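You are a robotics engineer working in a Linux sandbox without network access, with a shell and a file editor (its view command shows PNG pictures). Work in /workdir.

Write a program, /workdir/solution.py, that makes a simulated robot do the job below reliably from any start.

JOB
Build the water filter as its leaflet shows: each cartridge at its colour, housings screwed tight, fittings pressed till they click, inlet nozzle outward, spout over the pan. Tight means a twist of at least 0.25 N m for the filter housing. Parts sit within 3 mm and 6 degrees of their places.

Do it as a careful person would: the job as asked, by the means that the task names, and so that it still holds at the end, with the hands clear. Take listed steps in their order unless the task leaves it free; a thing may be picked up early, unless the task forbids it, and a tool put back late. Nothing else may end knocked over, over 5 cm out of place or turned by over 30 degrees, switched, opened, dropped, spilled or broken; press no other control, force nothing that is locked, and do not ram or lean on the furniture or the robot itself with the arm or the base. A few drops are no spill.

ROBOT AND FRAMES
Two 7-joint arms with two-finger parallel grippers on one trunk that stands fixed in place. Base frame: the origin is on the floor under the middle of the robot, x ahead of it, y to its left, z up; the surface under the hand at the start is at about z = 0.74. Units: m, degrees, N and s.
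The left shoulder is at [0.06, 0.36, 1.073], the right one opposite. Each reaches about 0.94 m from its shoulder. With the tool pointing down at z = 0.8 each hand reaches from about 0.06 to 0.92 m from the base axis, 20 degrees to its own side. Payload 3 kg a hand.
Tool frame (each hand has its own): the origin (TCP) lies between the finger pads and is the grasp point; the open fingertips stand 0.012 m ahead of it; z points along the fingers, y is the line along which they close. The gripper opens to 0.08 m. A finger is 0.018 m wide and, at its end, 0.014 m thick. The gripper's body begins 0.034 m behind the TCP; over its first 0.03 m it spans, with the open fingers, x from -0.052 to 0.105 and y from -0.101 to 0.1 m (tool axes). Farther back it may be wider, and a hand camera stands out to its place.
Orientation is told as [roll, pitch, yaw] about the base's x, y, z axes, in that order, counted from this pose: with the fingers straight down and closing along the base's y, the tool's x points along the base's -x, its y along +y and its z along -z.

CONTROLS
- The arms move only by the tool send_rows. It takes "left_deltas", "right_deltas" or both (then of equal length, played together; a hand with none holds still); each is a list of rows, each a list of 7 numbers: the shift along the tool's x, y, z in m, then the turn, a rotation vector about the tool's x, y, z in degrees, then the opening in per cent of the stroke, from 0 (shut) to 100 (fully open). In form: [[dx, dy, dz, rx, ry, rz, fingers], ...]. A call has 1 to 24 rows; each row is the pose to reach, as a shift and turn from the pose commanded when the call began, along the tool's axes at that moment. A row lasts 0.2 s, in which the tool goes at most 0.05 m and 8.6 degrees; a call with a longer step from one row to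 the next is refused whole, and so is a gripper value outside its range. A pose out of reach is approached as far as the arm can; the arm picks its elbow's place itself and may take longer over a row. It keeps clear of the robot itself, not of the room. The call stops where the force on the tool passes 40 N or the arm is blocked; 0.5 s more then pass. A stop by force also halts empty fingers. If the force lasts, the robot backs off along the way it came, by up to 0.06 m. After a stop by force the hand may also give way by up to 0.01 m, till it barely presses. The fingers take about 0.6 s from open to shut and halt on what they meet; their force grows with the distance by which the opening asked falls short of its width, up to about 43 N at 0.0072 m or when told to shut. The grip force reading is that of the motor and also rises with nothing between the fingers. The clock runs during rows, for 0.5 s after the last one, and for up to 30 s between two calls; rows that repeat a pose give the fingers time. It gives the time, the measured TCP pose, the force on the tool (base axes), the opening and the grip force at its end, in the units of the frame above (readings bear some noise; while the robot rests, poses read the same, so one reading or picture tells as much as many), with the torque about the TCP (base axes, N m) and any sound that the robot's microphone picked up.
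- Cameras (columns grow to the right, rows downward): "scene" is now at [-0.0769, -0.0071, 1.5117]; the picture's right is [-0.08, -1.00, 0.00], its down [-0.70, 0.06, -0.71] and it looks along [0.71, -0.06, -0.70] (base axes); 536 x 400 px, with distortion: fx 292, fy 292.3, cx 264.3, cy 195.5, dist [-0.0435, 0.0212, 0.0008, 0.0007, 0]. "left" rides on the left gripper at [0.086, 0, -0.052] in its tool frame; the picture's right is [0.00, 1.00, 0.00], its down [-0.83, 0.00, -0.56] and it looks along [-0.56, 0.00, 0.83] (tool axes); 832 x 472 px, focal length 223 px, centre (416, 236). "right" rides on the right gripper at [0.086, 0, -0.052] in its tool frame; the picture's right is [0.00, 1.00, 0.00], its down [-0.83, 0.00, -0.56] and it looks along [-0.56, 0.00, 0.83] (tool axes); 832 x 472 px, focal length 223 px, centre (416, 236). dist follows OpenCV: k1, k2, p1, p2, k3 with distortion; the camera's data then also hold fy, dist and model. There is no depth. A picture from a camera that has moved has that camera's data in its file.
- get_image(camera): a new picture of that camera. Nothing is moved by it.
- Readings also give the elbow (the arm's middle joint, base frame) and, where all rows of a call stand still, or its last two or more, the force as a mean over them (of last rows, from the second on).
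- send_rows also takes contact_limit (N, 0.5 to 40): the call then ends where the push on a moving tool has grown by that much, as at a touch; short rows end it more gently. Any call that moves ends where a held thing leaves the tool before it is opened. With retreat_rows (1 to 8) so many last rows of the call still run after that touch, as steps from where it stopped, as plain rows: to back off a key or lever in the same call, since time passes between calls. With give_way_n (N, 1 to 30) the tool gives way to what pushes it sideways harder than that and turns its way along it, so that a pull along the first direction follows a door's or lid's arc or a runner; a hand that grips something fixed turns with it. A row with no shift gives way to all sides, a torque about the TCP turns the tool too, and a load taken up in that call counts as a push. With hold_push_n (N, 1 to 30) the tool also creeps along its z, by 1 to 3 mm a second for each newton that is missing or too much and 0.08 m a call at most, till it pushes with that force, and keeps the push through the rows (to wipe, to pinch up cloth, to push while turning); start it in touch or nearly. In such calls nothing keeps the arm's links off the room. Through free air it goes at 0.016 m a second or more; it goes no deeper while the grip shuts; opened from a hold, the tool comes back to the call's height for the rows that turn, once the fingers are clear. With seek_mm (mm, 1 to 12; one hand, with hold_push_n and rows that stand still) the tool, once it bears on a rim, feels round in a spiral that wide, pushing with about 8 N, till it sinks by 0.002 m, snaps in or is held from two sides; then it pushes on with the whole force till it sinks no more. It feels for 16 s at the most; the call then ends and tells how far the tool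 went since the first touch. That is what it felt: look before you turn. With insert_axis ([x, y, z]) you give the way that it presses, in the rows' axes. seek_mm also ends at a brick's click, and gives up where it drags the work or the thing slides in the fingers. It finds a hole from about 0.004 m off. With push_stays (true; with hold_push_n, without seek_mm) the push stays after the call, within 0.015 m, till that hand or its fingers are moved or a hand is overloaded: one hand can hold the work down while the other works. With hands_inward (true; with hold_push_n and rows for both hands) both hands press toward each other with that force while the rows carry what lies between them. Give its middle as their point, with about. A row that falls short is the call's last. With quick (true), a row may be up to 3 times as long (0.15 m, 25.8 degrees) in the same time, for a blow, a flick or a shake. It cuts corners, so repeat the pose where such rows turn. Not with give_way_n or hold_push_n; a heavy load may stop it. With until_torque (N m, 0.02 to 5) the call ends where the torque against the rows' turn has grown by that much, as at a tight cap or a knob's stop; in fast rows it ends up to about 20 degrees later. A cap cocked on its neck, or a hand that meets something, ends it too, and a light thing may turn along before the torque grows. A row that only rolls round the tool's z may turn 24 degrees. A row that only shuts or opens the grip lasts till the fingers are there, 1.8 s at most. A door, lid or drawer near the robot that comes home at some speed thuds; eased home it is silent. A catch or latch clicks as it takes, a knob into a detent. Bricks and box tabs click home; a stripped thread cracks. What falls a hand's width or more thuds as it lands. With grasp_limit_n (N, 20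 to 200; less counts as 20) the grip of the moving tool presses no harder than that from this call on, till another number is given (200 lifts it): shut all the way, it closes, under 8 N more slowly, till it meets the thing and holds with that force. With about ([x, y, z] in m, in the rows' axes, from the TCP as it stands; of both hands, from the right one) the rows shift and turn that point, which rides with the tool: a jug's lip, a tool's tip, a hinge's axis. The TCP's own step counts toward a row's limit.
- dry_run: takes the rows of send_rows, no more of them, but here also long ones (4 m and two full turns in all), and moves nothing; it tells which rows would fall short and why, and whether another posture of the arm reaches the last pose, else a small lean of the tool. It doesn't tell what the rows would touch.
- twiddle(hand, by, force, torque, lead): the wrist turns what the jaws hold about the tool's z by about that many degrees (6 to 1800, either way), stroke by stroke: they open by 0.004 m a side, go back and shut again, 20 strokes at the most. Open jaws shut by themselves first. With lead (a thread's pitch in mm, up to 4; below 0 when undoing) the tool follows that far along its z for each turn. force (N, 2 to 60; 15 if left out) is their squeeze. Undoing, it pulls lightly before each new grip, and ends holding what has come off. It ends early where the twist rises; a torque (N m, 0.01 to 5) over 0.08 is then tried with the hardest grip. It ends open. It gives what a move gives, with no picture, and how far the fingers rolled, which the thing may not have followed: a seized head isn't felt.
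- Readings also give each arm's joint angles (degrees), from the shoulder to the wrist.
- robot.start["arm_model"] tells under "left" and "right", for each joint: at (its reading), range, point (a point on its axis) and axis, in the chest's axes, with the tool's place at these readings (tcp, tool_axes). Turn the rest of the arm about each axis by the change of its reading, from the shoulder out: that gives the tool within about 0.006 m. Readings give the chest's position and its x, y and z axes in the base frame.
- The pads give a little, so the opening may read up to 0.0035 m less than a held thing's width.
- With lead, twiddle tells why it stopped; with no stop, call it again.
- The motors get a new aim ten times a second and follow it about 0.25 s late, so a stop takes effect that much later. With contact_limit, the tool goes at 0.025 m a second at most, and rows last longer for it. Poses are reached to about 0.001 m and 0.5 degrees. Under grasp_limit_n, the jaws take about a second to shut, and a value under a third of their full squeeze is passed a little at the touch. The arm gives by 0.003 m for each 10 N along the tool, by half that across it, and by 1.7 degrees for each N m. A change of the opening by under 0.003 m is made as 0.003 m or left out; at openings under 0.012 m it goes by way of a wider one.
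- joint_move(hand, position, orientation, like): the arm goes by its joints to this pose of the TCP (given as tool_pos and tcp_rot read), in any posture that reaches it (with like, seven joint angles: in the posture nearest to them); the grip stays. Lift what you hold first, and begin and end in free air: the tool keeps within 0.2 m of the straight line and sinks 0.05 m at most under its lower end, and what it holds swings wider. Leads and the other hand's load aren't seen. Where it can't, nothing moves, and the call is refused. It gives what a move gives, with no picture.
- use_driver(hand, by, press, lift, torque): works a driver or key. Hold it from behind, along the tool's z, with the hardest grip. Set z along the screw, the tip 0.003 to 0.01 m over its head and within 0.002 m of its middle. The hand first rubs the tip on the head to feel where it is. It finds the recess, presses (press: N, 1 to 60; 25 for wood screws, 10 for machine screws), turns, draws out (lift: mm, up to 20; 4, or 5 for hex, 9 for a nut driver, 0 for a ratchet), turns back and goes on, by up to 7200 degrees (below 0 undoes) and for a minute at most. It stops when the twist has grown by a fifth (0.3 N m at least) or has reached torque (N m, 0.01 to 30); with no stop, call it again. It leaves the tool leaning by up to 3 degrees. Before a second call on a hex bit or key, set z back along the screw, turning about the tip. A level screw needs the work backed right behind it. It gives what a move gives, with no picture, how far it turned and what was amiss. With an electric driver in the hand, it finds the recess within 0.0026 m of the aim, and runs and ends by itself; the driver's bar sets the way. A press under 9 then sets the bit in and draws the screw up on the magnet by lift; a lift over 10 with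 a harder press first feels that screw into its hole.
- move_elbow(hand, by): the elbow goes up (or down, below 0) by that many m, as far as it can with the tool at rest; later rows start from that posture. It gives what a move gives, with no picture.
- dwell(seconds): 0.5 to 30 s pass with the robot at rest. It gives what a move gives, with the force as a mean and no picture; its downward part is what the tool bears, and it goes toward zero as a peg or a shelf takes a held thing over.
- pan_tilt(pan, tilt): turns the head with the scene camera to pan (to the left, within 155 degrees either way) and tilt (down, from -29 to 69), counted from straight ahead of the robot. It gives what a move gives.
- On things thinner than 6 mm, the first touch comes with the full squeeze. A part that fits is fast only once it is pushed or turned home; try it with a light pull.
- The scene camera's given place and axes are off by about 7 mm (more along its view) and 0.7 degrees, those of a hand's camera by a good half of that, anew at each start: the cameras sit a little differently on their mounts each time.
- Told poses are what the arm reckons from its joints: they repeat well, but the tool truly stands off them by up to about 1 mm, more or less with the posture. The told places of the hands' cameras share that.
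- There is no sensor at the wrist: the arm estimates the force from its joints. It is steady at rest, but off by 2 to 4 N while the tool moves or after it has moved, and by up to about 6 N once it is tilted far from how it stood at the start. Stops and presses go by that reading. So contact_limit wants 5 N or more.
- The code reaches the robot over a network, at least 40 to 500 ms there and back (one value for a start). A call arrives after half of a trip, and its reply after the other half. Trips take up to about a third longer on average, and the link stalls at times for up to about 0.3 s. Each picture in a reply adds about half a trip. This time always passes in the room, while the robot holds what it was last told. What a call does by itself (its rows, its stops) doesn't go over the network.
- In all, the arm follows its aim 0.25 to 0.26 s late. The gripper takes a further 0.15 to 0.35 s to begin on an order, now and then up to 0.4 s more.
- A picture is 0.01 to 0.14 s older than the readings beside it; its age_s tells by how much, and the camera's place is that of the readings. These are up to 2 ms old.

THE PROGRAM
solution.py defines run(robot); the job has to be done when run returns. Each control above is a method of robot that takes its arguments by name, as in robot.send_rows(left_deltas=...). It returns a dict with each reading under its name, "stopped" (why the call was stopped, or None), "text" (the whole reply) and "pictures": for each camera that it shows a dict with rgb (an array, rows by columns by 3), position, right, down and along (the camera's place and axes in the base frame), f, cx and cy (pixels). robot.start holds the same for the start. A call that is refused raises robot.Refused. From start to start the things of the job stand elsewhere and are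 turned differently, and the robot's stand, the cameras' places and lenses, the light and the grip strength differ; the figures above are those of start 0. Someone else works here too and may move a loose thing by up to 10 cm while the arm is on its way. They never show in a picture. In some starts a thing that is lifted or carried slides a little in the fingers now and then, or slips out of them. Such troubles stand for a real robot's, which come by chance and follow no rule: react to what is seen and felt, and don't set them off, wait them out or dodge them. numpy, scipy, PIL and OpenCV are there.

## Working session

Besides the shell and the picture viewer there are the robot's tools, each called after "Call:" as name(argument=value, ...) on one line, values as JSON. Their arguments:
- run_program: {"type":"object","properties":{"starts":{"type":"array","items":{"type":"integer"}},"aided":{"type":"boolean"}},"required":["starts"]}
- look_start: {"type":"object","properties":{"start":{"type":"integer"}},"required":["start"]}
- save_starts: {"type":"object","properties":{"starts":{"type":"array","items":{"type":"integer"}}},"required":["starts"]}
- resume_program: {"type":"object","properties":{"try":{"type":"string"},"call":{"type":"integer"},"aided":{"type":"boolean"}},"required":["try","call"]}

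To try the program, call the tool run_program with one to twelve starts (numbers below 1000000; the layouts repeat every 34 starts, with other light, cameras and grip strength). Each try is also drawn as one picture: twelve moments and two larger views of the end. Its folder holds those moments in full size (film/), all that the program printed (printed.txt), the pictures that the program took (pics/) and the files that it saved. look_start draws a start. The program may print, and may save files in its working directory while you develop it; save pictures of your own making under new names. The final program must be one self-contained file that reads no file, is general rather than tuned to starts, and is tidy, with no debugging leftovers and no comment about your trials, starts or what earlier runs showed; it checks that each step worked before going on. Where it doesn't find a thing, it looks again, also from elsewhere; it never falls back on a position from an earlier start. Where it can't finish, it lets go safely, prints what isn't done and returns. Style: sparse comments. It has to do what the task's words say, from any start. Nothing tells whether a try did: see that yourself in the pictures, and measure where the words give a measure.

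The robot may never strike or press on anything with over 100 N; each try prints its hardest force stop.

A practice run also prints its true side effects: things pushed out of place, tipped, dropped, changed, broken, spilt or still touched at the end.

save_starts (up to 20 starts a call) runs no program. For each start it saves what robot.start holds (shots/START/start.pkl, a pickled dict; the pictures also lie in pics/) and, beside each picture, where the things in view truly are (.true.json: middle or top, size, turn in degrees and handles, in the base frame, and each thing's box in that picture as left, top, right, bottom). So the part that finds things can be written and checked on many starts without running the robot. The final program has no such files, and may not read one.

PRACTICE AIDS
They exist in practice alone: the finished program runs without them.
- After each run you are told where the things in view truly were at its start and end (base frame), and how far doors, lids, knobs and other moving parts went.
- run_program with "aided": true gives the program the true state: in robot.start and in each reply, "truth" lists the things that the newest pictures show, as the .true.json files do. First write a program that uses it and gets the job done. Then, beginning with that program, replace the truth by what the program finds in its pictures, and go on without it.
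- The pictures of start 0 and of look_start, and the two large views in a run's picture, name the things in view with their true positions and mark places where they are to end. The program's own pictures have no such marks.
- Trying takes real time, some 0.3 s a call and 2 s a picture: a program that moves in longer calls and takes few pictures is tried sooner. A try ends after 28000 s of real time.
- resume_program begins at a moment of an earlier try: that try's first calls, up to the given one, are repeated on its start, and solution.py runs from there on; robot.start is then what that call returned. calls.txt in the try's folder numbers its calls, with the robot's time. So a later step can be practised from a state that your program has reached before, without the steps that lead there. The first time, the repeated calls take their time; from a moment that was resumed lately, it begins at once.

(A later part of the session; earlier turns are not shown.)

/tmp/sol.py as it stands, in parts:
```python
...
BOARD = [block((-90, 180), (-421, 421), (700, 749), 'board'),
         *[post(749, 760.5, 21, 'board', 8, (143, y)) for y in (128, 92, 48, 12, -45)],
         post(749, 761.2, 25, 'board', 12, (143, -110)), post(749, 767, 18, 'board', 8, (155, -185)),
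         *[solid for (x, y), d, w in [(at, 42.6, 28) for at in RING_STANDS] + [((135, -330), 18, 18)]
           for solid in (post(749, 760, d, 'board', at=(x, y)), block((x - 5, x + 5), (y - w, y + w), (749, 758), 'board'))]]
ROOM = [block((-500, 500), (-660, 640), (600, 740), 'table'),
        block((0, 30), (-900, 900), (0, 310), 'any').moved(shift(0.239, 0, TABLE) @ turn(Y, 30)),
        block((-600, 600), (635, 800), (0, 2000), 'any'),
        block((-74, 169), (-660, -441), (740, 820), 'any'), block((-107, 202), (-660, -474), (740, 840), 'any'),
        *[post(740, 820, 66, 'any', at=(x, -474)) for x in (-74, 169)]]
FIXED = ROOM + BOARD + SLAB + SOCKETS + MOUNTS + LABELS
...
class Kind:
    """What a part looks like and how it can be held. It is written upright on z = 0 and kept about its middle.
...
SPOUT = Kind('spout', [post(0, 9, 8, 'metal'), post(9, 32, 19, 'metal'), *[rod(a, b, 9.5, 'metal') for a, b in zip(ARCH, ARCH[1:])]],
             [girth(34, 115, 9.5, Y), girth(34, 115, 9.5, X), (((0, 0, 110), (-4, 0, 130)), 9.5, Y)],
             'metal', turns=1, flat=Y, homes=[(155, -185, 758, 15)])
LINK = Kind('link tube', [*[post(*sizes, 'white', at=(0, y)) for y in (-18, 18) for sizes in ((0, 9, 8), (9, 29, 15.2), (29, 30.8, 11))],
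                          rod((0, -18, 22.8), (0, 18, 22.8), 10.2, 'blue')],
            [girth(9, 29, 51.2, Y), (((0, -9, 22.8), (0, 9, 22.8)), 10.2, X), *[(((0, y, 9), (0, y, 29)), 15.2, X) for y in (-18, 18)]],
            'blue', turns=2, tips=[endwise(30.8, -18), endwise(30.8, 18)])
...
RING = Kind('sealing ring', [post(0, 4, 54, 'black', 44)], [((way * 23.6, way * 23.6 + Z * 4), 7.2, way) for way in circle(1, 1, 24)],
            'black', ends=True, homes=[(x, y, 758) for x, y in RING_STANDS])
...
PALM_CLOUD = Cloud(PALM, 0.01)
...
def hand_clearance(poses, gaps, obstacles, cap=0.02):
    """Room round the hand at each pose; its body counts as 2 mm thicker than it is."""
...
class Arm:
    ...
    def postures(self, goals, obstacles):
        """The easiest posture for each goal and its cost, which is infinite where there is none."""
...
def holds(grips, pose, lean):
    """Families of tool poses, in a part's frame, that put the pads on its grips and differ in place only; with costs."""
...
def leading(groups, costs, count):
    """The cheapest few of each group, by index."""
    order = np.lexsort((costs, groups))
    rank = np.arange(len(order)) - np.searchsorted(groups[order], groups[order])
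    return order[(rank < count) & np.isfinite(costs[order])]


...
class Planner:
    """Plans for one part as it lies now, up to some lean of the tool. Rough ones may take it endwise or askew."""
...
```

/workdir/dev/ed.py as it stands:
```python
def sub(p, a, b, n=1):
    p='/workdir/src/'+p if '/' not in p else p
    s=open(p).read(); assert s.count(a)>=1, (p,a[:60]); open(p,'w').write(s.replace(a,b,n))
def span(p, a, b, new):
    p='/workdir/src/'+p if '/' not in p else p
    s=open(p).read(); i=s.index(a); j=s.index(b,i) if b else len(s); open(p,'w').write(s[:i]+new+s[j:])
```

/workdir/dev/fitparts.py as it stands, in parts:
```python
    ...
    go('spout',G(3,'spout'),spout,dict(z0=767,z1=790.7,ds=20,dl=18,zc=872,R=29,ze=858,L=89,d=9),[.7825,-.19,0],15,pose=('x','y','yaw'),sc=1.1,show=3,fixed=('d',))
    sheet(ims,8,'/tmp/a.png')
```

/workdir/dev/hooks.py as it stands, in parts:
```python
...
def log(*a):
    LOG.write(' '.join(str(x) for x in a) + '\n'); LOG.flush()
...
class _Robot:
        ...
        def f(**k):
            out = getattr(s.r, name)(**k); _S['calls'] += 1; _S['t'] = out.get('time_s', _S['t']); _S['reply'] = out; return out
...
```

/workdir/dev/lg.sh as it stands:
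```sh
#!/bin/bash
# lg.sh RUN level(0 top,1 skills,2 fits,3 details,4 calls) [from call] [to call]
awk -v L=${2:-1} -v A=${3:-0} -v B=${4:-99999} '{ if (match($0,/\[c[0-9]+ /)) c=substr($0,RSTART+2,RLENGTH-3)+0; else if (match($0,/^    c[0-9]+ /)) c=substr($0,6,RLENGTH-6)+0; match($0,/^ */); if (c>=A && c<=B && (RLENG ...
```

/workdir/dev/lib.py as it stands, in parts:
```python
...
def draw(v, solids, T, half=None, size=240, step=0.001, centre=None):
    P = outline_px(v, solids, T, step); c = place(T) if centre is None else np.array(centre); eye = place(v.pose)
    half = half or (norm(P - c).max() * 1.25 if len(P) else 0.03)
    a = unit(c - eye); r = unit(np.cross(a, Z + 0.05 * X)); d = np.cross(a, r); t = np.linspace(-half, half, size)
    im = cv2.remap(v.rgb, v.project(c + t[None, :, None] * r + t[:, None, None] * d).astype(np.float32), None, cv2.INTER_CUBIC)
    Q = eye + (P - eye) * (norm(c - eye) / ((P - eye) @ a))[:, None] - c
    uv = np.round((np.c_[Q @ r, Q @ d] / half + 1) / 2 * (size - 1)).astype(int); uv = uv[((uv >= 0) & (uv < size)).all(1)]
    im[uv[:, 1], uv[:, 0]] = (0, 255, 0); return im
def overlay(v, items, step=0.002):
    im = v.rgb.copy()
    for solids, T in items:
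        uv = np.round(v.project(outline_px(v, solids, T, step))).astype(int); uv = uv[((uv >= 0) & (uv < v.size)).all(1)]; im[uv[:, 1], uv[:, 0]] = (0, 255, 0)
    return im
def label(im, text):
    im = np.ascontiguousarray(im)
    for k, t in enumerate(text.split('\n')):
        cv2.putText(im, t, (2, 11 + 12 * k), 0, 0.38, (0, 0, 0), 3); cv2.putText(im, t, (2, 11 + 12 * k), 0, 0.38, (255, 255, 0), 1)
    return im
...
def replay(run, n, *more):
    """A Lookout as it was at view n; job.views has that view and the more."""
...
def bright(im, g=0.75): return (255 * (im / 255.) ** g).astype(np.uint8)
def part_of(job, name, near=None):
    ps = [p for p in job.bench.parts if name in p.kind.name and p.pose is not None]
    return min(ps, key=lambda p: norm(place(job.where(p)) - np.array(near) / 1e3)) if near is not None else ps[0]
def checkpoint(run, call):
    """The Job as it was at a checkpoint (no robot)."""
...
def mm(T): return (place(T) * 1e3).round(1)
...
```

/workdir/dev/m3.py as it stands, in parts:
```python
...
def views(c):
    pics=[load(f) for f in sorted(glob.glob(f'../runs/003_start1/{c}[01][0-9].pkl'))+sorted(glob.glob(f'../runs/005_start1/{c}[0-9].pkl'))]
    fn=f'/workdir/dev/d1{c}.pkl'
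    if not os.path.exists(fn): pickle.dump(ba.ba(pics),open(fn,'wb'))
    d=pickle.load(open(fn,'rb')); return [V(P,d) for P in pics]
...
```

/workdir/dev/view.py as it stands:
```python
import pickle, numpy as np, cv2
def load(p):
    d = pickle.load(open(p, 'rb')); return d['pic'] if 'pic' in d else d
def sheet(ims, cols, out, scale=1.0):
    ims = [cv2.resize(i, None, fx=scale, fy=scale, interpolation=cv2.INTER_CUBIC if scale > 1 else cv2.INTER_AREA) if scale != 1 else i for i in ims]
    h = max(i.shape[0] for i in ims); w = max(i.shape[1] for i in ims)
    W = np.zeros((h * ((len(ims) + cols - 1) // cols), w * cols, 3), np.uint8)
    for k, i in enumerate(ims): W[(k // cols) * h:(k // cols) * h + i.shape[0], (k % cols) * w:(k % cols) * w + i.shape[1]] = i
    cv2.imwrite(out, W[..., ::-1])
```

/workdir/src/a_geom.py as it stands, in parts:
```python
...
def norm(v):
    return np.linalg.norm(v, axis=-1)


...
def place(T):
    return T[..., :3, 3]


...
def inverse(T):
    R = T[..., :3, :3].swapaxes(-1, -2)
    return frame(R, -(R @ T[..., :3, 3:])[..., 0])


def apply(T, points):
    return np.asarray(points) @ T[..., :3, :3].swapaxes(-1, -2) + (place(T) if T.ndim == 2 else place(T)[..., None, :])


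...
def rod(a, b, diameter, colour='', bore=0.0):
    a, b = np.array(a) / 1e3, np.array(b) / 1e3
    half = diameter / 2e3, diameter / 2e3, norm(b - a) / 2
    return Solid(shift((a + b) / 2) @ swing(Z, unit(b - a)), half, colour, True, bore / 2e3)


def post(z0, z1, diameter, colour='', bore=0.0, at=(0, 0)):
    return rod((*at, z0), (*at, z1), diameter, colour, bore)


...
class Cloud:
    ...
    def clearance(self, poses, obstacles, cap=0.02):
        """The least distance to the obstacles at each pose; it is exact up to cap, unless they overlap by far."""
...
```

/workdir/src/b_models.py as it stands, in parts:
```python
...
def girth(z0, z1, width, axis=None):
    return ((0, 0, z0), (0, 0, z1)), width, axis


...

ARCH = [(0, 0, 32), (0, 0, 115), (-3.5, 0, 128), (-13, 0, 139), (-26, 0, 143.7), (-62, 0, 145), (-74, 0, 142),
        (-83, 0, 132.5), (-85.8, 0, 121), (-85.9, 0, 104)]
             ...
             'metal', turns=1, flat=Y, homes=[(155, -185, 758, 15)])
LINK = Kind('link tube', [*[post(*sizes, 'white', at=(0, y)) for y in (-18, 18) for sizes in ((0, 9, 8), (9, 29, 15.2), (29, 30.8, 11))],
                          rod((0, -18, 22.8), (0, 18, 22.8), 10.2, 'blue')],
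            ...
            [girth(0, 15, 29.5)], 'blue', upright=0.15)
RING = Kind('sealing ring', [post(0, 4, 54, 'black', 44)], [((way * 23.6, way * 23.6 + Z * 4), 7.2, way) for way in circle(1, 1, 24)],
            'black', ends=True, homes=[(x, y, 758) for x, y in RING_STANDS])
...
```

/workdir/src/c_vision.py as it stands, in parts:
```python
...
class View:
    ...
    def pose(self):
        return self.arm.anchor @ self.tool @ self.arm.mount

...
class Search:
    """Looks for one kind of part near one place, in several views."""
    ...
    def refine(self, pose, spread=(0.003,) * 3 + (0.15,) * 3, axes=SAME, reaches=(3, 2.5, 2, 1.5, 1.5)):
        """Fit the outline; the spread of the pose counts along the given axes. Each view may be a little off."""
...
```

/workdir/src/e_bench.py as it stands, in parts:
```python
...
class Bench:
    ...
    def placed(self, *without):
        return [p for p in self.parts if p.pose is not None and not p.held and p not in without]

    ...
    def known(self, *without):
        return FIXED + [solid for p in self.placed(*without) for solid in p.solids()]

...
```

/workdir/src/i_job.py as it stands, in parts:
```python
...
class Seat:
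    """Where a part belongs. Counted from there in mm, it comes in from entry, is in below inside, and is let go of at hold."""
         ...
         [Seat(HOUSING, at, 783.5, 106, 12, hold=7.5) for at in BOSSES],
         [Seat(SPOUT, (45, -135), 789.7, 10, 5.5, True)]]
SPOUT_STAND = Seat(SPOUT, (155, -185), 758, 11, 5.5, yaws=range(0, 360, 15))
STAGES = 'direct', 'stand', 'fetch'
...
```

```bash
cd /workdir && grep -h -A14 '"sealing ring"' shots/0/pics/*scene*.true.json | tr -d ' \n' | cut -c1-300; echo; cat > /tmp/t3.py <<'EOF'
from lib import *
ims=[]
for run,ns,home in (('022_start3',(88,89),1),('022_start5',(115,116),0),('022_start0',(103,104),2)):
    job=replay(run,*ns)
    for v in job.views:
        T=RING.homes[home]
        ims.append(label(bright(draw(v,RING.solids,T,0.04,420,0.002),0.6),f'{run} {v.n}'))
from PIL import Image
Image.fromarray(np.vstack([np.hstack(ims[0::2]),np.hstack(ims[1::2])])).save('/tmp/a.png')
EOF
dev/py /tmp/t3.py
```

```text
{"time_s":0.0,"things":[{"name":"sealingring","centre":[0.633,0.235,0.76],"size":[0.054,0.054,0.004],"yaw":-90.0,"tilt":0,"foot_top_z":[0.758,0.762],"box":[172,204,188,217]},{"name":"sedimentcartridge","centre":[0.695,0.223,0.796],"size":[0.032,0.032,0.095],"yaw":-84.0,"tilt":0,"foot_top_z":[0.749,0
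```

View /tmp/a.png

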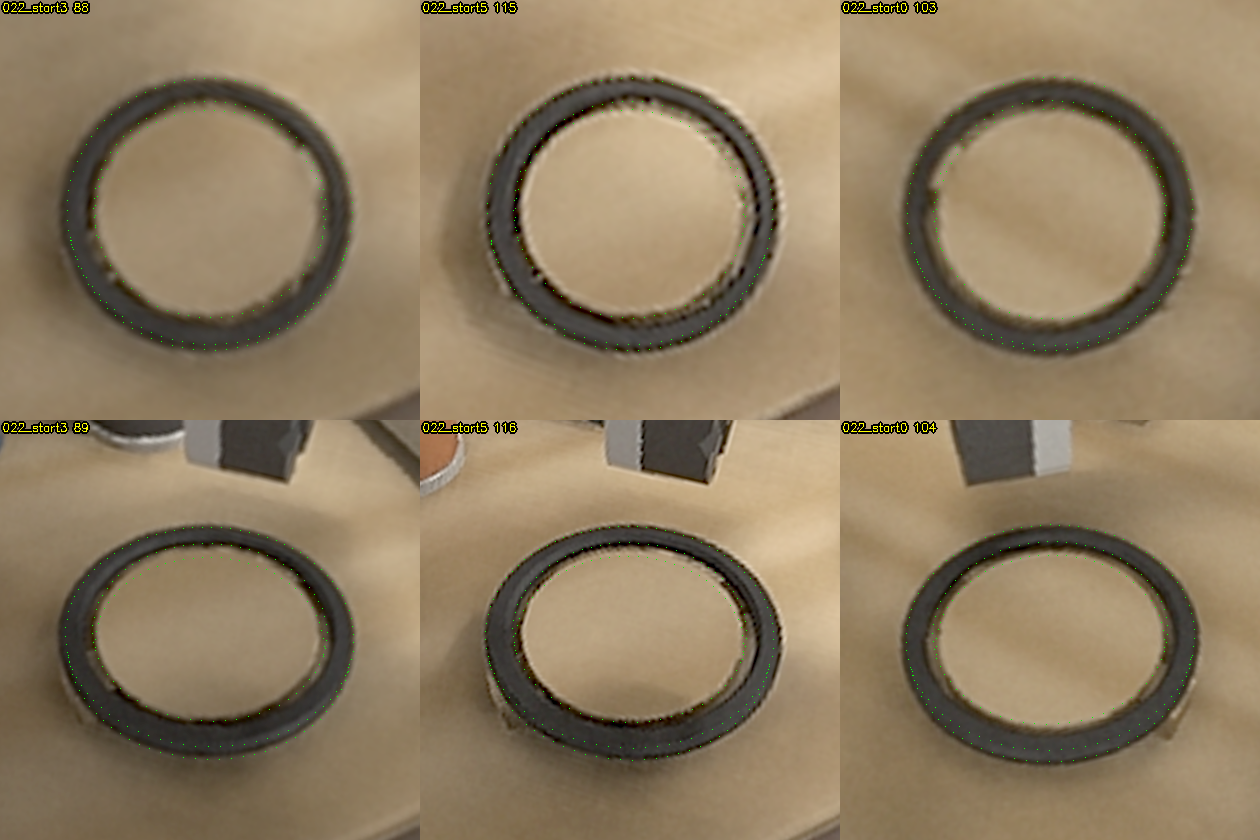

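```bash
cd /workdir && W=190 dev/lg.sh 022_start8 4 738 775 | grep -v "dwell\|audit\|plan " | cut -c1-165 | grep -A14 -B1 "carried\|lower 5 N -> -2" | cut -c1-165 | head -60;  W=190 dev/lg.sh 022_start1 4 726 734 | cut -c1-165
```

```text
    c743 1330.8 r send_ {'contact_limit': 5} p=(33.7 -349.0 773.3) F=[1.0, 0.0, 0.0] gap=23.6 ! ['stopped in row 11 (right hand): touch']
   lower 5 N -> -2.1 clicks 5 xy [ 0.5 -0.1]
    c744 1332.2 r send_  p=(33.7 -349.0 773.2) F=[1.0, 0.0, -0.0] gap=5.0 
    c745 1333.7 r send_ {'contact_limit': 10} p=(33.4 -348.6 780.7) F=[2.0, -0.0, -1.0] gap=5.0 
    c746 1335.0 r send_  p=(33.0 -348.7 812.4) F=[0.0, -0.0, -2.0] gap=5.0 
  INHAND v116 (0.3 -23.6 10.8) d [ 0.8 -0.5 -0.6] r [ 0.5 -0.6 -0. ] #0 q 0.54 e 0.44 f 0.49 s 1.0 lead 1.00
 INSERT sealing ring [c748 t1336.2 r971 u225]
    c749 1338.4 r send_  p=(32.7 -348.2 839.2) F=[2.0, 1.0, -1.0] gap=5.0 
    c750 1340.4 r joint  p=(17.6 31.7 840.0) F=[0.0, -1.0, -2.0] gap=0.0 dq=1 ! ['stopped (right hand): the held thing left the tool']
 TROUBLE the part slipped out of the fingers
 RECOVER sealing ring [c750 t1340.4 r973 u226]
    c751 1342.2 r send_  p=(18.0 31.6 929.8) F=[2.0, 1.0, -0.0] gap=0.0 
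== sealing ring (40.0 40.0 781.5) [c751 t1342.2 r974 u226]
 TAKE direct sealing ring 6.8 l w7+16 lean 0 tcp (-16.7 16.7 13.0) [c751 t1342.2 r978 u229]
    c752 1347.6 r joint  p=(-108.8 -187.4 1135.9) F=[2.0, -0.0, -0.0] gap=0.0 dq=0 
    c753 1349.9 r joint  p=(-326.9 -305.5 1150.7) F=[1.0, -0.0, -1.0] gap=0.0 dq=0 
--
    c765 1370.1 l send_ {'contact_limit': 5} p=(-61.2 267.4 773.4) F=[1.0, -2.0, 1.0] gap=23.6 ! ['stopped in row 14 (left hand): touch']
   lower 5 N -> -2.5 clicks 1 xy [-0.  -0.1]
    c766 1371.5 l send_  p=(-61.2 267.4 773.4) F=[1.0, -2.0, 0.0] gap=5.0 
    c767 1373.3 l send_ {'contact_limit': 10} p=(-61.1 267.1 781.8) F=[1.0, -0.0, -2.0] gap=5.0 
    c768 1375.5 l send_ {'contact_limit': 9} p=(-61.4 267.3 799.1) F=[0.0, -1.0, 0.0] gap=5.0 
    c769 1376.4 l send_  p=(-60.8 267.4 813.2) F=[1.0, -2.0, -1.0] gap=5.0 
  INHAND v119 (0.4 23.6 10.7) d [ 0.3 -0.   2.6] r [-0.  -0.9  0. ] #5 q 0.43 e 0.35 f 0.30 s 1.0 lead 1.00
 INSERT sealing ring [c771 t1377.7 r996 u230]
    c772 1380.0 l send_  p=(-60.5 267.2 840.0) F=[0.0, -1.0, -1.0] gap=5.0 
    c773 1382.1 l joint  p=(23.0 56.5 840.2) F=[1.0, 1.0, 1.0] gap=5.0 dq=2 
    c774 1383.1 l send_  p=(23.0 56.2 833.0) F=[1.0, -2.0, 2.0] gap=5.0 
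  carried to (40.0 40.0 809.5) tilt 0 lean 1 [c774 t1383.1 r1000 u230]
    c775 1384.1 l send_ {'contact_limit': 6} p=(23.0 56.1 830.8) F=[1.0, -4.0, 2.0] gap=5.0 
    c726 1167.4 l send_ {'contact_limit': 5} p=(-61.1 232.2 772.3) F=[-0.0, 0.0, 2.0] gap=22.9 ! ['stopped in row 10 (left hand): touch']
   lower 5 N -> -0.7 clicks 2 xy [-0.2  0.2]
    c727 1168.7 l send_  p=(-61.0 232.3 772.3) F=[-0.0, -0.0, 2.0] gap=5.2 
    c728 1170.3 l send_ {'contact_limit': 10} p=(-61.0 232.3 780.6) F=[-2.0, 1.0, -2.0] gap=5.2 
    c729 1171.4 l send_  p=(-60.9 232.4 812.3) F=[-0.0, 0.0, -1.0] gap=5.2 
    c730 1172.6 l dwell  p=(-61.0 232.3 812.8) F=[-1.0, -0.0, 0.0] gap=5.2 
  INHAND v123 (-0.3 23.6 12.3) d [ 2.5  0.6 -0.7] r [-2.  -3.6  1.8] #16 q 0.49 e 0.41 f 0.31 s 1.1 lead 1.00
 INSERT sealing ring [c731 t1172.6 r848 u194]
    c732 1175.1 l send_  p=(-61.2 232.1 880.4) F=[-0.0, -0.0, -1.0] gap=5.2 
    c733 1176.8 l joint  p=(14.6 122.2 880.2) F=[0.0, -2.0, -0.0] gap=0.0 dq=2 ! ['stopped (left hand): the held thing left the tool']
 TROUBLE the part slipped out of the fingers
 RECOVER sealing ring [c733 t1176.8 r851 u195]
    c734 1178.1 l send_  p=(14.3 123.1 929.9) F=[0.0, -1.0, -1.0] gap=0.0 
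== sealing ring (40.0 125.0 781.5) [c734 t1178.1 r851 u195]
  plan direct sealing ring (-44.2 338.5 760.0) tilt 0  6.8 l w7+16 lean 0 5.0s
  plan direct sealing ring (50.1 -365.0 760.0) tilt 0  6.9 r w7+16 lean 0 2.4s
 TAKE direct sealing ring 6.8 l w7+16 lean 0 tcp (6.1 22.8 13.0) [c734 t1178.1 r859 u200]
```

```bash
cd /workdir && cat > dev/slips.py <<'EOF'
import re,sys,glob
for run in sys.argv[1:]:
  for d in sorted(glob.glob(f'/workdir/runs/{run}*')):
    take=None; hist=[]
    for l in open(d+'/log.txt'):
        if l.startswith(' TAKE'): take=l.split('[')[0][6:].strip(); hist=[]; t0=None
        m=re.match(r'    c(\d+) ([\d.]+) (\w) (\w+) +(\{.*?\})? ?p=\((.*?)\) F=\S+ \S+ \S+ gap=([\d.]+)',l)
        if m:
            hist.append(m)
            if m[5] and "'contact_limit': 10" in m[5] and t0 is None if take else False: t0=float(m[2]); n0=len(hist)
        if 'TROUBLE the part slipped' in l:
            a,b=hist[-2],hist[-1]
            print(d[-10:],take[:62],f'| c{b[1]} {b[4]} +{float(b[2])-(t0 or 0):.0f}s call#{len(hist)-n0} ({a[6]})->({b[6]}) gap {a[7]}->{b[7]}')
EOF
dev/py dev/slips.py 022
```

```text
022_start1 fetch flush stopper 11.1 r w16+16 lean 15 tcp (-7.9 1.3 2.7) | c194 send_ +4s call#3 (177.2 -42.7 804.5)->(177.1 -42.5 840.6) gap 14.8->0.0
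022_start1 stand flush stopper 9.1 l w16+10 lean 38 tcp (8.0 0.8 4.5) | c233 send_ +12s call#7 (-50.5 -135.1 959.9)->(-50.4 -135.2 844.2) gap 14.8->0.0
022_start1 stand inlet elbow 7.0 r w44+16 lean 23 tcp (4.0 8.6 16.6) | c393 joint +9s call#5 (-68.8 -102.9 866.7)->(-136.3 -38.2 889.3) gap 43.2->0.0
022_start1 direct inlet elbow 5.4 r w27+16 lean 22 tcp (-7.9 1.3 -4.0) | c494 send_ +1s call#1 (-140.5 -298.1 769.8)->(-140.7 -297.5 802.1) gap 25.2->0.0
022_start1 direct spout collar 5.4 r w33+16 lean 15 tcp (3.8 1.4 10.3) | c588 send_ +1s call#1 (138.7 -329.9 783.1)->(138.5 -330.1 814.7) gap 32.5->22.6
022_start1 direct sealing ring 6.8 l w7+16 lean 0 tcp (-16.7 -16.7 13.0) | c733 joint +6s call#4 (-61.2 232.1 880.4)->(14.6 122.2 880.2) gap 5.2->0.0
022_start1 direct sealing ring 6.9 r w7+16 lean 0 tcp (-16.7 16.7 13.0) | c838 send_ +14s call#9 (16.5 120.2 825.5)->(16.3 119.9 806.2) gap 5.2->0.0
022_start5 fetch flush stopper 11.1 l w16+16 lean 15 tcp (-7.9 -1.5 4.5) | c312 send_ +10s call#6 (-162.6 -3.0 839.5)->(-162.7 -3.5 779.4) gap 14.8->0.0
022_start5 stand inlet elbow 9.7 l w27+24 lean 52 tcp (7.7 -2.0 1.5) | c478 joint +10s call#6 (-212.6 169.6 797.8)->(-186.3 175.2 810.1) gap 25.7->0.0
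022_start5 direct drip grid 1.6 r w2+16 lean 0 tcp (0.0 0.0 14.4) | c809 dwell +2s call#2 (-149.1 -332.0 807.8)->(-149.2 -332.0 807.8) gap 3.1->0.0
022_start8 direct sealing ring 6.8 r w7+16 lean 0 tcp (-16.7 16.7 13.0) | c750 joint +7s call#4 (32.7 -348.2 839.2)->(17.6 31.7 840.0) gap 5.0->0.0
022_start8 direct sealing ring 6.8 l w7+16 lean 0 tcp (-16.7 16.7 13.0) | c779 send_ +18s call#10 (21.9 56.3 826.8)->(22.0 56.5 804.1) gap 5.0->0.0
```

```bash
cd /workdir && W=190 dev/lg.sh 022_start8 3 775 779 | cut -c1-165 | head; cat > /tmp/t4.py <<'EOF'
from lib import *
cases=[('022_start3',(88,89),1),('022_start3',(90,91),1),('022_start3',(100,101),2),('022_start3',(109,110),0),('022_start5',(115,116),0),('022_start5',(103,104),1),('022_start0',(103,104),2),('022_start0',(114,115),1),('022_start1',(119,120),0),('022_start1',(138,139),2),('022_start2',(110,111),1),('022_start8',(105,106),0),('022_start8',(114,115),2)]
jobs=[(replay(r,*ns),h) for r,ns,h in cases]
for o,i,hh in ((54,44,4),(55,44,4),(55,43,4),(55.5,43.5,4),(55.2,44.5,4),(54.6,43,4),(55,42,4)):
    K=Kind('r',[post(0,hh,o,'black',i)],key='black',ends=True); out=[]
    for job,h in jobs:
        T=RING.homes[h]; p=part_of(job,'ring',mm(T))
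        S=Search(K,job.views,job.bench.known(p),place(T),0.02); f=S.refine(T); g=S.refine(T,(0.003,0.003,2e-5,3e-4,3e-4,0.1))
        out.append([*(mm(f.pose)-mm(T)),f.edges,g.edges,norm((mm(g.pose)-mm(T))[:2])])
    out=np.array(out); print(o,i,'dz %.1f+-%.1f xy %.1f e %.2f | fixed e %.2f xy %.1f max %.1f'%(out[:,2].mean(),out[:,2].std(),norm(out[:,:2]).mean(),out[:,3].mean(),out[:,4].mean(),out[:,5].mean(),out[:,5].max()),flush=True)
EOF
dev/py /tmp/t4.py
```

```text
  INHAND v120 (0.7 23.6 13.2) d [1.8 0.  0.5] r [ 2.8 -1.5 -3.7] #20 q 0.64 e 0.54 f 0.43 s 1.1 lead 1.00
   register [-0.3 -0.2 -0.4] n 564 e 0.76
    c779 1391.3 l send_ {'contact_limit': 5} p=(22.0 56.5 804.1) F=[1.0, -2.0, 1.0] gap=0.0 ! ['stopped in row 16 (left hand): the held thing left the tool']
 TROUBLE the part slipped out of the fingers
 RECOVER sealing ring [c779 t1391.3 r1007 u231]
54 44 dz 2.8+-0.9 xy 1.6 e 0.55 | fixed e 0.49 xy 0.8 max 1.7
55 44 dz 0.9+-0.7 xy 0.8 e 0.58 | fixed e 0.57 xy 0.9 max 2.6
55 43 dz 0.9+-0.4 xy 1.0 e 0.59 | fixed e 0.59 xy 0.9 max 2.5
55.5 43.5 dz 0.0+-0.4 xy 0.9 e 0.63 | fixed e 0.62 xy 0.9 max 2.3
55.2 44.5 dz 0.7+-0.5 xy 0.9 e 0.59 | fixed e 0.56 xy 0.9 max 2.6
54.6 43 dz 1.5+-0.4 xy 1.1 e 0.58 | fixed e 0.54 xy 0.8 max 2.2
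55 42 dz 0.7+-0.6 xy 1.1 e 0.62 | fixed e 0.58 xy 0.8 max 2.1
```

```bash
cd /workdir && W=190 dev/lg.sh 022_start3 3 1073 1143 | grep -v "audit" | sed 's/clicks . //' | cut -c1-150 | head -70
```

```text
== filter housing (40.0 -45.0 844.0) [c1073 t2091.5 r1527 u354]
DONE filter housing off [-0.1  0.3  0.4] turn 0.6 [c1073 t2091.5 r1527 u354]
== spout (45.0 -135.0 864.6) [c1073 t2091.5 r1527 u354]
  plan direct spout (127.5 -289.9 758.5) tilt 90  none 1.3s
  plan direct spout (127.5 -289.9 758.5) tilt 90  3.3 r w10+16 lean 30 2.0s
  plan stand spout (127.5 -289.9 758.5) tilt 90  3.3 r w10+16 lean 30 2.0s
 TAKE stand spout 7.3 r w10+16 lean 30 tcp (0.0 8.0 -0.4) [c1073 t2091.5 r1530 u357]
  LOCATE v[171, 172] spout (127.5 -289.9 758.5) -> (133.9 -286.3 758.5) tilt 90 turn 1.6 q 0.56 e 0.46 f 0.82 s 1.9 lead 0.59
  INHAND v173 (-4.3 0.0 6.5) d [-0.1  0.1 -0.8] r [ 0.1 -0.2 -0.1] #1 q 0.62 e 0.52 f 0.83 s 0.7 lead 1.00
 INSERT spout [c1091 t2123.0 r1544 u359]
  carried to (155.0 -185.0 832.9) tilt 0 lean 60 [c1096 t2134.2 r1550 u360]
  INHAND v174 (-4.4 0.1 5.7) d [0.  0.2 0.1] r [-0.1  0.3 -0. ] #0 q 0.50 e 0.45 f 0.19 s 0.7 lead 1.00
   register [-1.2  0.6 -2.5] n 150 e 0.51
   lower 5 N -> 17.0 xy [ 0.8 -0.6]
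   lower 5 N -> 16.8 xy [-0.8  0.9]
   lower 5 N -> 17.0 xy [-0.4  0. ]
   lower 5 N -> 16.9 xy [0.1 0. ]
   lower 5 N -> 16.9 xy [ 0.4 -0.3]
   lower 5 N -> 16.9 xy [-0.1  0.7]
   lower 5 N -> 16.8 xy [0.5 0.6]
   lower 5 N -> 17.0 xy [-0.1 -0.5]
   lower 5 N -> 16.8 xy [-0.2  0.7]
   lower 5 N -> 16.9 xy [-0.2 -0.7]
   lower 5 N -> 16.8 xy [-0.2  0.4]
 TROUBLE the spout doesn't go in
 RECOVER spout [c1132 t2178.8 r1573 u361]
 SET_DOWN  [c1132 t2178.8 r1573 u361]
  carried to (-230.0 -120.0 815.2) tilt 0 lean 60 [c1135 t2185.0 r1576 u361]
   lower 5 N -> 7.0 xy [-0.3  0.2]
 trouble in set_down the place is out of reach
== spout (45.0 -135.0 864.6) [c1141 t2220.9 r1614 u389]
  plan direct spout (-230.3 -119.8 822.1) tilt 0  1.2 r w10+16 lean 4 1.2s
 TAKE direct spout 1.2 r w10+16 lean 4 tcp (0.4 0.0 43.5) [c1141 t2220.9 r1615 u390]
 TROUBLE there is no free way
 RECOVER spout [c1142 t2223.5 r1617 u392]
== spout (45.0 -135.0 864.6) [c1142 t2223.5 r1617 u392]
  plan direct spout (-230.3 -119.8 822.1) tilt 0  1.6 r w10+16 lean 19 1.3s
 TAKE direct spout 1.6 r w10+16 lean 19 tcp (-2.4 0.0 47.1) [c1142 t2223.5 r1618 u393]
 TROUBLE there is no free way
 RECOVER spout [c1143 t2227.1 r1621 u395]
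== spout (45.0 -135.0 864.6) [c1143 t2227.1 r1621 u395]
  plan direct spout (-230.3 -119.8 822.1) tilt 0  2.5 l w10+16 lean 11 1.2s
 TAKE direct spout 2.5 l w10+16 lean 11 tcp (-3.6 0.0 53.0) [c1143 t2227.1 r1622 u396]
 TROUBLE the place is out of reach
 RECOVER spout [c1143 t2227.1 r1626 u400]
== spout (45.0 -135.0 864.6) [c1143 t2227.1 r1626 u400]
  plan direct spout (-230.3 -119.8 822.1) tilt 0  2.5 l w10+16 lean 11 1.2s
 TAKE direct spout 2.5 l w10+16 lean 11 tcp (-3.6 0.0 53.0) [c1143 t2227.1 r1627 u401]
 TROUBLE the place is out of reach
 RECOVER  [c1143 t2227.1 r1631 u405]
CUT SHORT
END [c1143 t2227.1 r1631 u405]
```

```bash
cd /workdir && cat > /tmp/t3.py <<'EOF'
from lib import *
from PIL import Image
ims=[]
job=replay('022_start3',171,172); sp=[p for p in job.bench.parts if p.kind is SPOUT][0]
j2=replay('022_start3',173); T1=[p for p in j2.bench.parts if p.kind is SPOUT][0]
for v in job.views: ims.append(label(bright(draw(v,SPOUT.solids,sp.pose,0.11,500,0.002,centre=apply(sp.pose,[-0.04,0,0]))),f'{v.n} prior'))
for n in (173,174):
    j=replay('022_start3',n); p=j.arm.load; T=j.arm.pose@p.pose
    ims.append(label(bright(overlay(j.views[0],[(SPOUT.solids,T)]))[:,166:666],f'{n}'))
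Image.fromarray(np.vstack([np.hstack(ims[:2]),np.hstack(ims[2:])])).save('/tmp/a.png')
EOF
dev/py /tmp/t3.py
```

```text
(no output)
```

View /tmp/a.png

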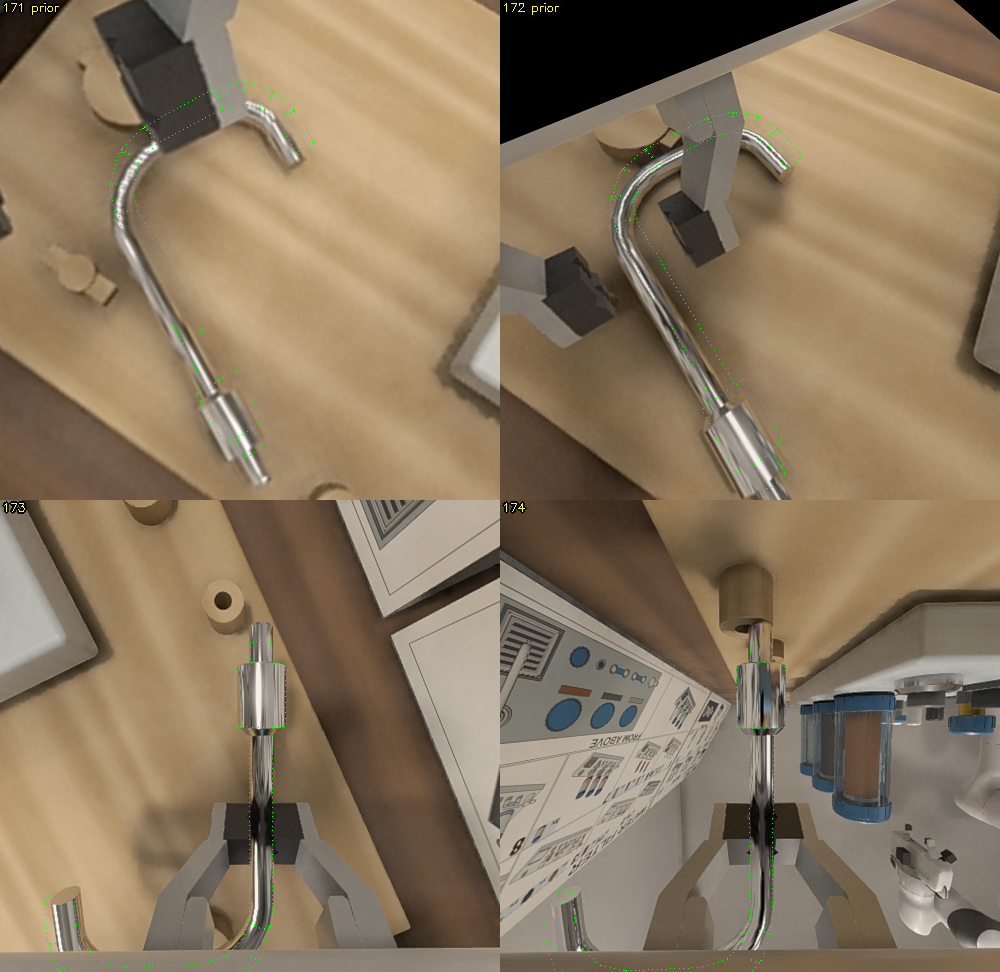

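```bash
cd /workdir && cat > /tmp/p4.py <<'EOF'
from ed import sub, span
span('b_models.py', "ARCH = [", "LINK = Kind", '''ARCH = [(0, 0, 39.5), (0, 0, 122.5), (-3.5, 0, 135.5), (-13, 0, 146.5), (-26, 0, 151.2), (-62, 0, 152.5), (-74, 0, 149.5),
        (-83, 0, 140), (-85.8, 0, 128.5), (-85.9, 0, 111.5)]
SPOUT = Kind('spout', [post(0, 16.5, 8, 'metal'), post(16.5, 39.5, 19, 'metal'), *[rod(a, b, 9.5, 'metal') for a, b in zip(ARCH, ARCH[1:])]],
             [girth(41.5, 122.5, 9.5, Y), girth(41.5, 122.5, 9.5, X), (((0, 0, 117.5), (-4, 0, 137.5)), 9.5, Y)],
             'metal', turns=1, flat=Y, homes=[(155, -185, 750.5, 15)])
''')
sub('i_job.py', "Seat(SPOUT, (45, -135), 789.7, 10, 5.5, True)", "Seat(SPOUT, (45, -135), 782.2, 17, 5.5, True)")
sub('i_job.py', "Seat(SPOUT, (155, -185), 758, 11, 5.5,", "Seat(SPOUT, (155, -185), 750.5, 18.5, 5.5,")
sub('b_models.py', "[post(0, 4, 54, 'black', 44)], [((way * 23.6, way * 23.6 + Z * 4), 7.2, way)", "[post(0, 4, 55.5, 'black', 43.5)], [((way * 23.8, way * 23.8 + Z * 4), 7.9, way)")
EOF
dev/py /tmp/p4.py; W=190 dev/lg.sh 022_start2 2 141 220 | grep -v "audit\|w/o" | cut -c1-150 | head -32; echo; W=190 dev/lg.sh 022_start0 2 401 449 | grep -v "audit" | cut -c1-150 | head -30
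```

```text
== link tube (-50.0 92.0 797.7) [c141 t258.8 r351 u109]
DONE link tube off [0. 0. 0.] turn 0.0 [c141 t258.8 r351 u109]
== link tube (-50.0 26.0 797.7) [c141 t258.8 r351 u109]
  plan direct link tube (183.0 29.4 752.9) tilt 82  none 0.2s
  plan stand link tube (183.0 29.4 752.9) tilt 82  none 0.2s
  plan fetch link tube (183.0 29.4 752.9) tilt 82  none 4.0s
 MAKE_ROOM  [c141 t258.8 r356 u111]
 TROUBLE the link tube can't be got at
 RECOVER link tube [c141 t258.8 r359 u114]
== link tube (-50.0 26.0 797.7) [c142 t265.2 r361 u114]
 SEARCH link tube [c142 t265.2 r361 u114]
  FOUND link tube (183.2 29.3 752.7) tilt 82 az 102 least 0.58 last q 0.78 e 0.68 f 0.95 s 3.9 lead 1.00
== link tube (-50.0 26.0 797.7) [c155 t285.0 r373 u116]
  plan direct link tube (183.2 29.3 752.7) tilt 82  none 0.2s
  plan stand link tube (183.2 29.3 752.7) tilt 82  none 0.2s
  plan fetch link tube (183.2 29.3 752.7) tilt 82  none 2.7s
 MAKE_ROOM  [c155 t285.0 r376 u118]
 TROUBLE the link tube can't be got at
 RECOVER link tube [c155 t285.0 r380 u121]
== link tube (-50.0 26.0 797.7) [c156 t293.0 r382 u121]
 SEARCH link tube [c156 t293.0 r382 u121]
  FOUND link tube (183.5 29.1 752.7) tilt 82 az 102 least 0.58 last q 0.80 e 0.70 f 0.93 s 3.8 lead 1.00
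== link tube (-50.0 26.0 797.7) [c165 t303.1 r390 u123]
  plan direct link tube (183.5 29.1 752.7) tilt 82  none 0.2s
  plan stand link tube (183.5 29.1 752.7) tilt 82  none 0.2s
  plan fetch link tube (183.5 29.1 752.7) tilt 82  none 2.1s
 MAKE_ROOM  [c165 t303.1 r393 u125]
 TROUBLE the link tube can't be got at
 RECOVER link tube [c165 t303.1 r395 u127]
== link tube (-50.0 26.0 797.7) [c166 t310.3 r398 u127]
 SEARCH link tube [c166 t310.3 r398 u127]
  FOUND link tube (183.4 29.4 752.8) tilt 82 az 102 least 0.58 last q 0.79 e 0.69 f 0.94 s 3.9 lead 0.89

== tap valve (-50.0 -66.0 797.5) [c401 t665.7 r587 u136]
DONE tap valve off [0. 0. 0.] turn 0.0 [c401 t665.7 r587 u136]
== inlet elbow (-50.0 150.0 800.0) [c401 t665.7 r587 u136]
  plan direct inlet elbow (190.1 -276.8 761.6) tilt 131  none 2.5s
  plan stand inlet elbow (190.1 -276.8 761.6) tilt 131  none 3.0s
  plan fetch inlet elbow (190.1 -276.8 761.6) tilt 131  4.4 r w27+16 lean 12 4.1s
 TAKE fetch inlet elbow 12.4 r w27+16 lean 12 tcp (3.9 0.7 -18.0) [c401 t665.7 r596 u144]
  LOCATE v[60, 61] inlet elbow (190.1 -276.8 761.6) -> (191.5 -276.1 761.7) tilt 132 turn 1.3 q 0.81 e 0.71 f 0.98 s 2.3 lead 0.55
  INHAND v62 (7.4 0.0 17.0) d [ 0.1  0.1 -1.3] r [ 0.   0.6 -0.1] #0 q 0.78 e 0.68 f 0.94 s 1.3 lead 1.00
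 SET_DOWN  [c421 t700.8 r612 u145]
  carried to (-160.0 60.0 757.5) tilt 90 lean 54 [c426 t712.6 r618 u146]
  LOCATE v[63, 64] inlet elbow (-160.2 60.3 756.7) -> (-163.1 61.6 753.6) tilt 90 turn 15.3 q 0.75 e 0.65 f 0.92 s 2.1 lead 0.49
== inlet elbow (-50.0 150.0 800.0) [c437 t728.6 r627 u147]
  plan direct inlet elbow (-163.1 61.6 753.6) tilt 90  none 3.4s
  plan stand inlet elbow (-163.1 61.6 753.6) tilt 90  none 4.8s
 MAKE_ROOM  [c437 t728.6 r635 u152]
  plan direct inlet elbow (-163.1 61.6 753.6) tilt 90 w/o none 3.4s
  plan stand inlet elbow (-163.1 61.6 753.6) tilt 90 w/o none 3.3s
 TROUBLE the inlet elbow can't be got at
 RECOVER inlet elbow [c437 t728.6 r642 u156]
== inlet elbow (-50.0 150.0 800.0) [c438 t740.1 r645 u156]
 SEARCH inlet elbow [c438 t740.1 r645 u156]
  FOUND inlet elbow (-163.0 60.9 753.6) tilt 90 az -99 least 0.58 last q 0.77 e 0.67 f 0.87 s 3.7 lead 0.51
== inlet elbow (-50.0 150.0 800.0) [c449 t751.9 r654 u158]
  plan direct inlet elbow (-163.0 60.9 753.6) tilt 90  none 2.8s
  plan stand inlet elbow (-163.0 60.9 753.6) tilt 90  none 6.1s
  plan fetch inlet elbow (-163.0 60.9 753.6) tilt 90  2.9 l w27+16 lean 7 2.8s
 TAKE fetch inlet elbow 10.9 l w27+16 lean 7 tcp (3.9 -1.0 -6.8) [c449 t751.9 r666 u165]
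```

```bash
cd /workdir && W=190 dev/lg.sh 022_start2 2 176 222 | grep -v "audit\|w/o" | cut -c1-150 | tail -13; cat > /tmp/t1.py <<'EOF'
from lib import *
from PIL import Image
job = checkpoint('022_start2', 155)
link = part_of(job,'link',(183,29,753)); print(link.pose.round(3), mm(inverse(job.arms[0].anchor)))
obs=job.bench.known(link)
for lean,rough in ((55,False),(55,True),(92,True)):
    t=time.time(); P = Planner(link, obs, job.arms, lean, rough)
    ok = np.isfinite(P.costs); print(rough, len(P.costs), ok.sum(), time.time()-t)
    if ok.any():
        for k in leading(P.family, P.costs, 1)[:12]:
            T = link.pose @ P.tools[k]; print('  ', round(P.costs[k],1), 'w', P.widths[k].round(3), 'z', T[:3,2].round(2), 'y', T[:3,1].round(2), mm(P.tools[k]), P.strains[k].round(1))
import glob
vs=[n for n in range(1,60) if 142<pickle.load(open(f'/workdir/runs/022_start2/v{n:03d}.pkl','rb'))['call']<156]
j=replay('022_start2',*vs)
Image.fromarray(np.hstack([label(bright(draw(v,LINK.solids,link.pose,0.08,400,0.002)),str(v.n)) for v in j.views[:3]])).save('/tmp/a.png')
EOF
dev/py /tmp/t1.py
```

```text
  plan fetch link tube (183.5 28.9 752.6) tilt 82  7.5 r w31+6 lean 11 4.0s
 TAKE fetch link tube 15.5 r w31+6 lean 11 tcp (-7.8 24.7 1.2) [c185 t338.3 r425 u139]
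  LOCATE v[37, 38] link tube (183.5 28.9 752.6) -> (183.6 28.5 752.6) tilt 82 turn 0.2 q 0.70 e 0.60 f 0.83 s 2.3 lead 0.83
  INHAND v39 (-20.0 0.0 17.3) d [0. 0. 0.] r [0. 0. 0.] #1 q 0.23 e 0.21 f 0.06 s 0.9 lead 1.00
 TROUBLE the link tube isn't to be seen in the fingers
 RECOVER link tube [c206 t373.4 r441 u141]
 SET_DOWN  [c206 t373.4 r441 u141]
  carried to (-160.0 60.0 747.9) tilt 90 lean 23 [c210 t381.7 r446 u141]
  LOCATE v[40, 41] link tube (-160.0 59.7 749.1) -> (-163.2 61.5 747.6) tilt 90 turn 17.5 q 0.71 e 0.61 f 0.91 s 2.6 lead 1.00
== link tube (-50.0 26.0 797.7) [c220 t397.9 r454 u143]
  plan direct link tube (-163.2 61.5 747.6) tilt 90  none 1.3s
  plan stand link tube (-163.2 61.5 747.6) tilt 90  4.3 l w51+16 lean 15 1.1s
 TAKE stand link tube 8.3 l w51+16 lean 15 tcp (-8.0 0.0 5.6) [c220 t397.9 r456 u145]
[[-0.27  -0.94  -0.209  0.183]
 [ 0.076 -0.237  0.968  0.029]
 [-0.96   0.246  0.135  0.753]
 [ 0.     0.     0.     1.   ]] [628.4  -4.7  -0.1]
False 0 0 0.2193603515625
True 29 27 2.3873820304870605
   5.0 w 0.031 z [ 0.11  0.16 -0.98] y [-0.21  0.97  0.14] [ -8.  -11.4  -0. ] inf
   5.8 w 0.031 z [ 0.15  0.13 -0.98] y [0.05 0.99 0.14] [ -7.8 -11.3   1.2] inf
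   3.8 w 0.031 z [-0.02  0.13 -0.99] y [-0.21  0.97  0.14] [ -8.  -11.4  -0. ] inf
   4.6 w 0.031 z [ 0.02  0.13 -0.99] y [0.05 0.99 0.14] [ -7.8 -11.3   1.2] inf
   4.5 w 0.031 z [-0.15  0.11 -0.98] y [-0.21  0.97  0.14] [ -8.  -11.4  -0. ] inf
   5.3 w 0.031 z [-0.11  0.14 -0.98] y [0.05 0.99 0.14] [ -7.8 -11.3   1.2] inf
   6.3 w 0.031 z [ 0.15  0.13 -0.98] y [-0.05 -0.99 -0.14] [-7.7 -8.7  1.8] inf
   5.0 w 0.031 z [ 0.02  0.13 -0.99] y [0.05 0.99 0.14] [-7.8 23.4  0.8] inf
   5.0 w 0.031 z [ 0.02  0.13 -0.99] y [-0.05 -0.99 -0.14] [-7.8 23.4  0.8] inf
True 29 27 2.376277208328247
   5.0 w 0.031 z [ 0.11  0.16 -0.98] y [-0.21  0.97  0.14] [ -8.  -11.4  -0. ] inf
   5.8 w 0.031 z [ 0.15  0.13 -0.98] y [0.05 0.99 0.14] [ -7.8 -11.3   1.2] inf
   3.8 w 0.031 z [-0.02  0.13 -0.99] y [-0.21  0.97  0.14] [ -8.  -11.4  -0. ] inf
   4.6 w 0.031 z [ 0.02  0.13 -0.99] y [0.05 0.99 0.14] [ -7.8 -11.3   1.2] inf
   4.5 w 0.031 z [-0.15  0.11 -0.98] y [-0.21  0.97  0.14] [ -8.  -11.4  -0. ] inf
   5.3 w 0.031 z [-0.11  0.14 -0.98] y [0.05 0.99 0.14] [ -7.8 -11.3   1.2] inf
   6.3 w 0.031 z [ 0.15  0.13 -0.98] y [-0.05 -0.99 -0.14] [-7.7 -8.7  1.8] inf
   5.0 w 0.031 z [ 0.02  0.13 -0.99] y [0.05 0.99 0.14] [-7.8 23.4  0.8] inf
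   5.0 w 0.031 z [ 0.02  0.13 -0.99] y [-0.05 -0.99 -0.14] [-7.8 23.4  0.8] inf
```

View /tmp/a.png

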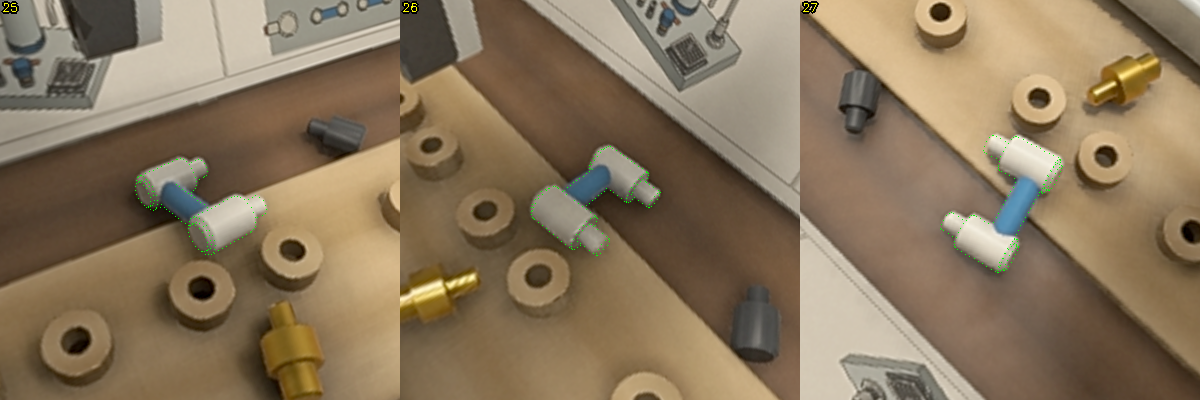

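```bash
cd /workdir && cat > /tmp/t1.py <<'EOF'
from lib import *
job = checkpoint('022_start2', 155)
link = part_of(job,'link',(183,29,753)); obs=job.bench.known(link); pose=link.pose
names=['room']*len(ROOM)+['board']*len(BOARD)+['slab']*(len(FIXED)-len(ROOM)-len(BOARD))+[p.kind.name for p in job.bench.placed(link) for s in p.kind.solids]
for tools,costs,width,middle in holds(LINK.grips+LINK.tips,pose,45):
    T=pose@tools; z=T[0,:3,2]
    if z[0]<0.05 and abs(z[1])<0.2: continue
    room=hand_clearance(T,np.full(len(T),width+0.005),obs,0.001); k=room.argmax()
    own=hand_clearance(tools,np.full(len(T),width+0.0005),LINK.solids,0.001)
    each=[hand_clearance(T[k:k+1],np.array([width+0.005]),[s],0.001)[0] for s in obs]
    st=[a.postures(T[k:k+1],obs)[1][0].round(1) for a in job.arms]
    if min(st)<9 and room.max()>-0.004: print(f'w{width*1e3:.0f}',(middle*1e3).round(),'z',z.round(2),'y',T[0,:3,1].round(2),len(T),'room %.1f own %.1f'%(room.max()*1e3,own[k]*1e3),names[int(np.argmin(each))],int(np.argmin(each)),'palm %.1f'%(PALM_CLOUD.clearance(T[k],obs)[0]*1e3),*st)
EOF
dev/py /tmp/t1.py | head -40
```

```text
w31 [  0. -18.  -0.] z [ 0.36  0.2  -0.91] y [ 0.21 -0.97 -0.14] 94 room -0.6 own 0.2 room 0 palm 16.8 0.8 0.5
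w31 [  0. -18.  -0.] z [ 0.47  0.22 -0.85] y [ 0.21 -0.97 -0.14] 94 room -0.9 own 0.2 room 0 palm 9.7 0.3 0.3
w31 [  0. -18.  -0.] z [ 0.58  0.23 -0.78] y [ 0.21 -0.97 -0.14] 98 room -1.0 own 0.2 room 0 palm 2.1 0.6 1.1
w31 [ 0. 18. -0.] z [ 0.24  0.18 -0.95] y [-0.21  0.97  0.14] 94 room -1.1 own 0.2 board 7 palm 5.6 0.3 0.2
w31 [ 0. 18. -0.] z [ 0.11  0.16 -0.98] y [-0.21  0.97  0.14] 93 room -0.6 own 0.2 board 7 palm 18.8 inf 0.8
w31 [ 0. 18. -0.] z [ 0.11  0.16 -0.98] y [ 0.21 -0.97 -0.14] 93 room -0.6 own 0.2 board 7 palm 20.0 inf 0.8
w31 [ 0. 18. -0.] z [ 0.24  0.18 -0.95] y [ 0.21 -0.97 -0.14] 94 room -1.1 own 0.2 board 7 palm 20.0 0.3 0.3
w31 [ 0. 18. -0.] z [ 0.36  0.2  -0.91] y [ 0.21 -0.97 -0.14] 94 room -1.2 own 0.2 board 10 palm 18.4 0.2 0.3
w31 [ 0. 18. -0.] z [ 0.47  0.22 -0.85] y [ 0.21 -0.97 -0.14] 94 room -1.1 own 0.2 board 7 palm 10.9 0.2 0.3
w31 [ 0. 18. -0.] z [ 0.58  0.23 -0.78] y [ 0.21 -0.97 -0.14] 98 room -1.1 own 0.2 board 7 palm 5.0 0.3 0.6
```

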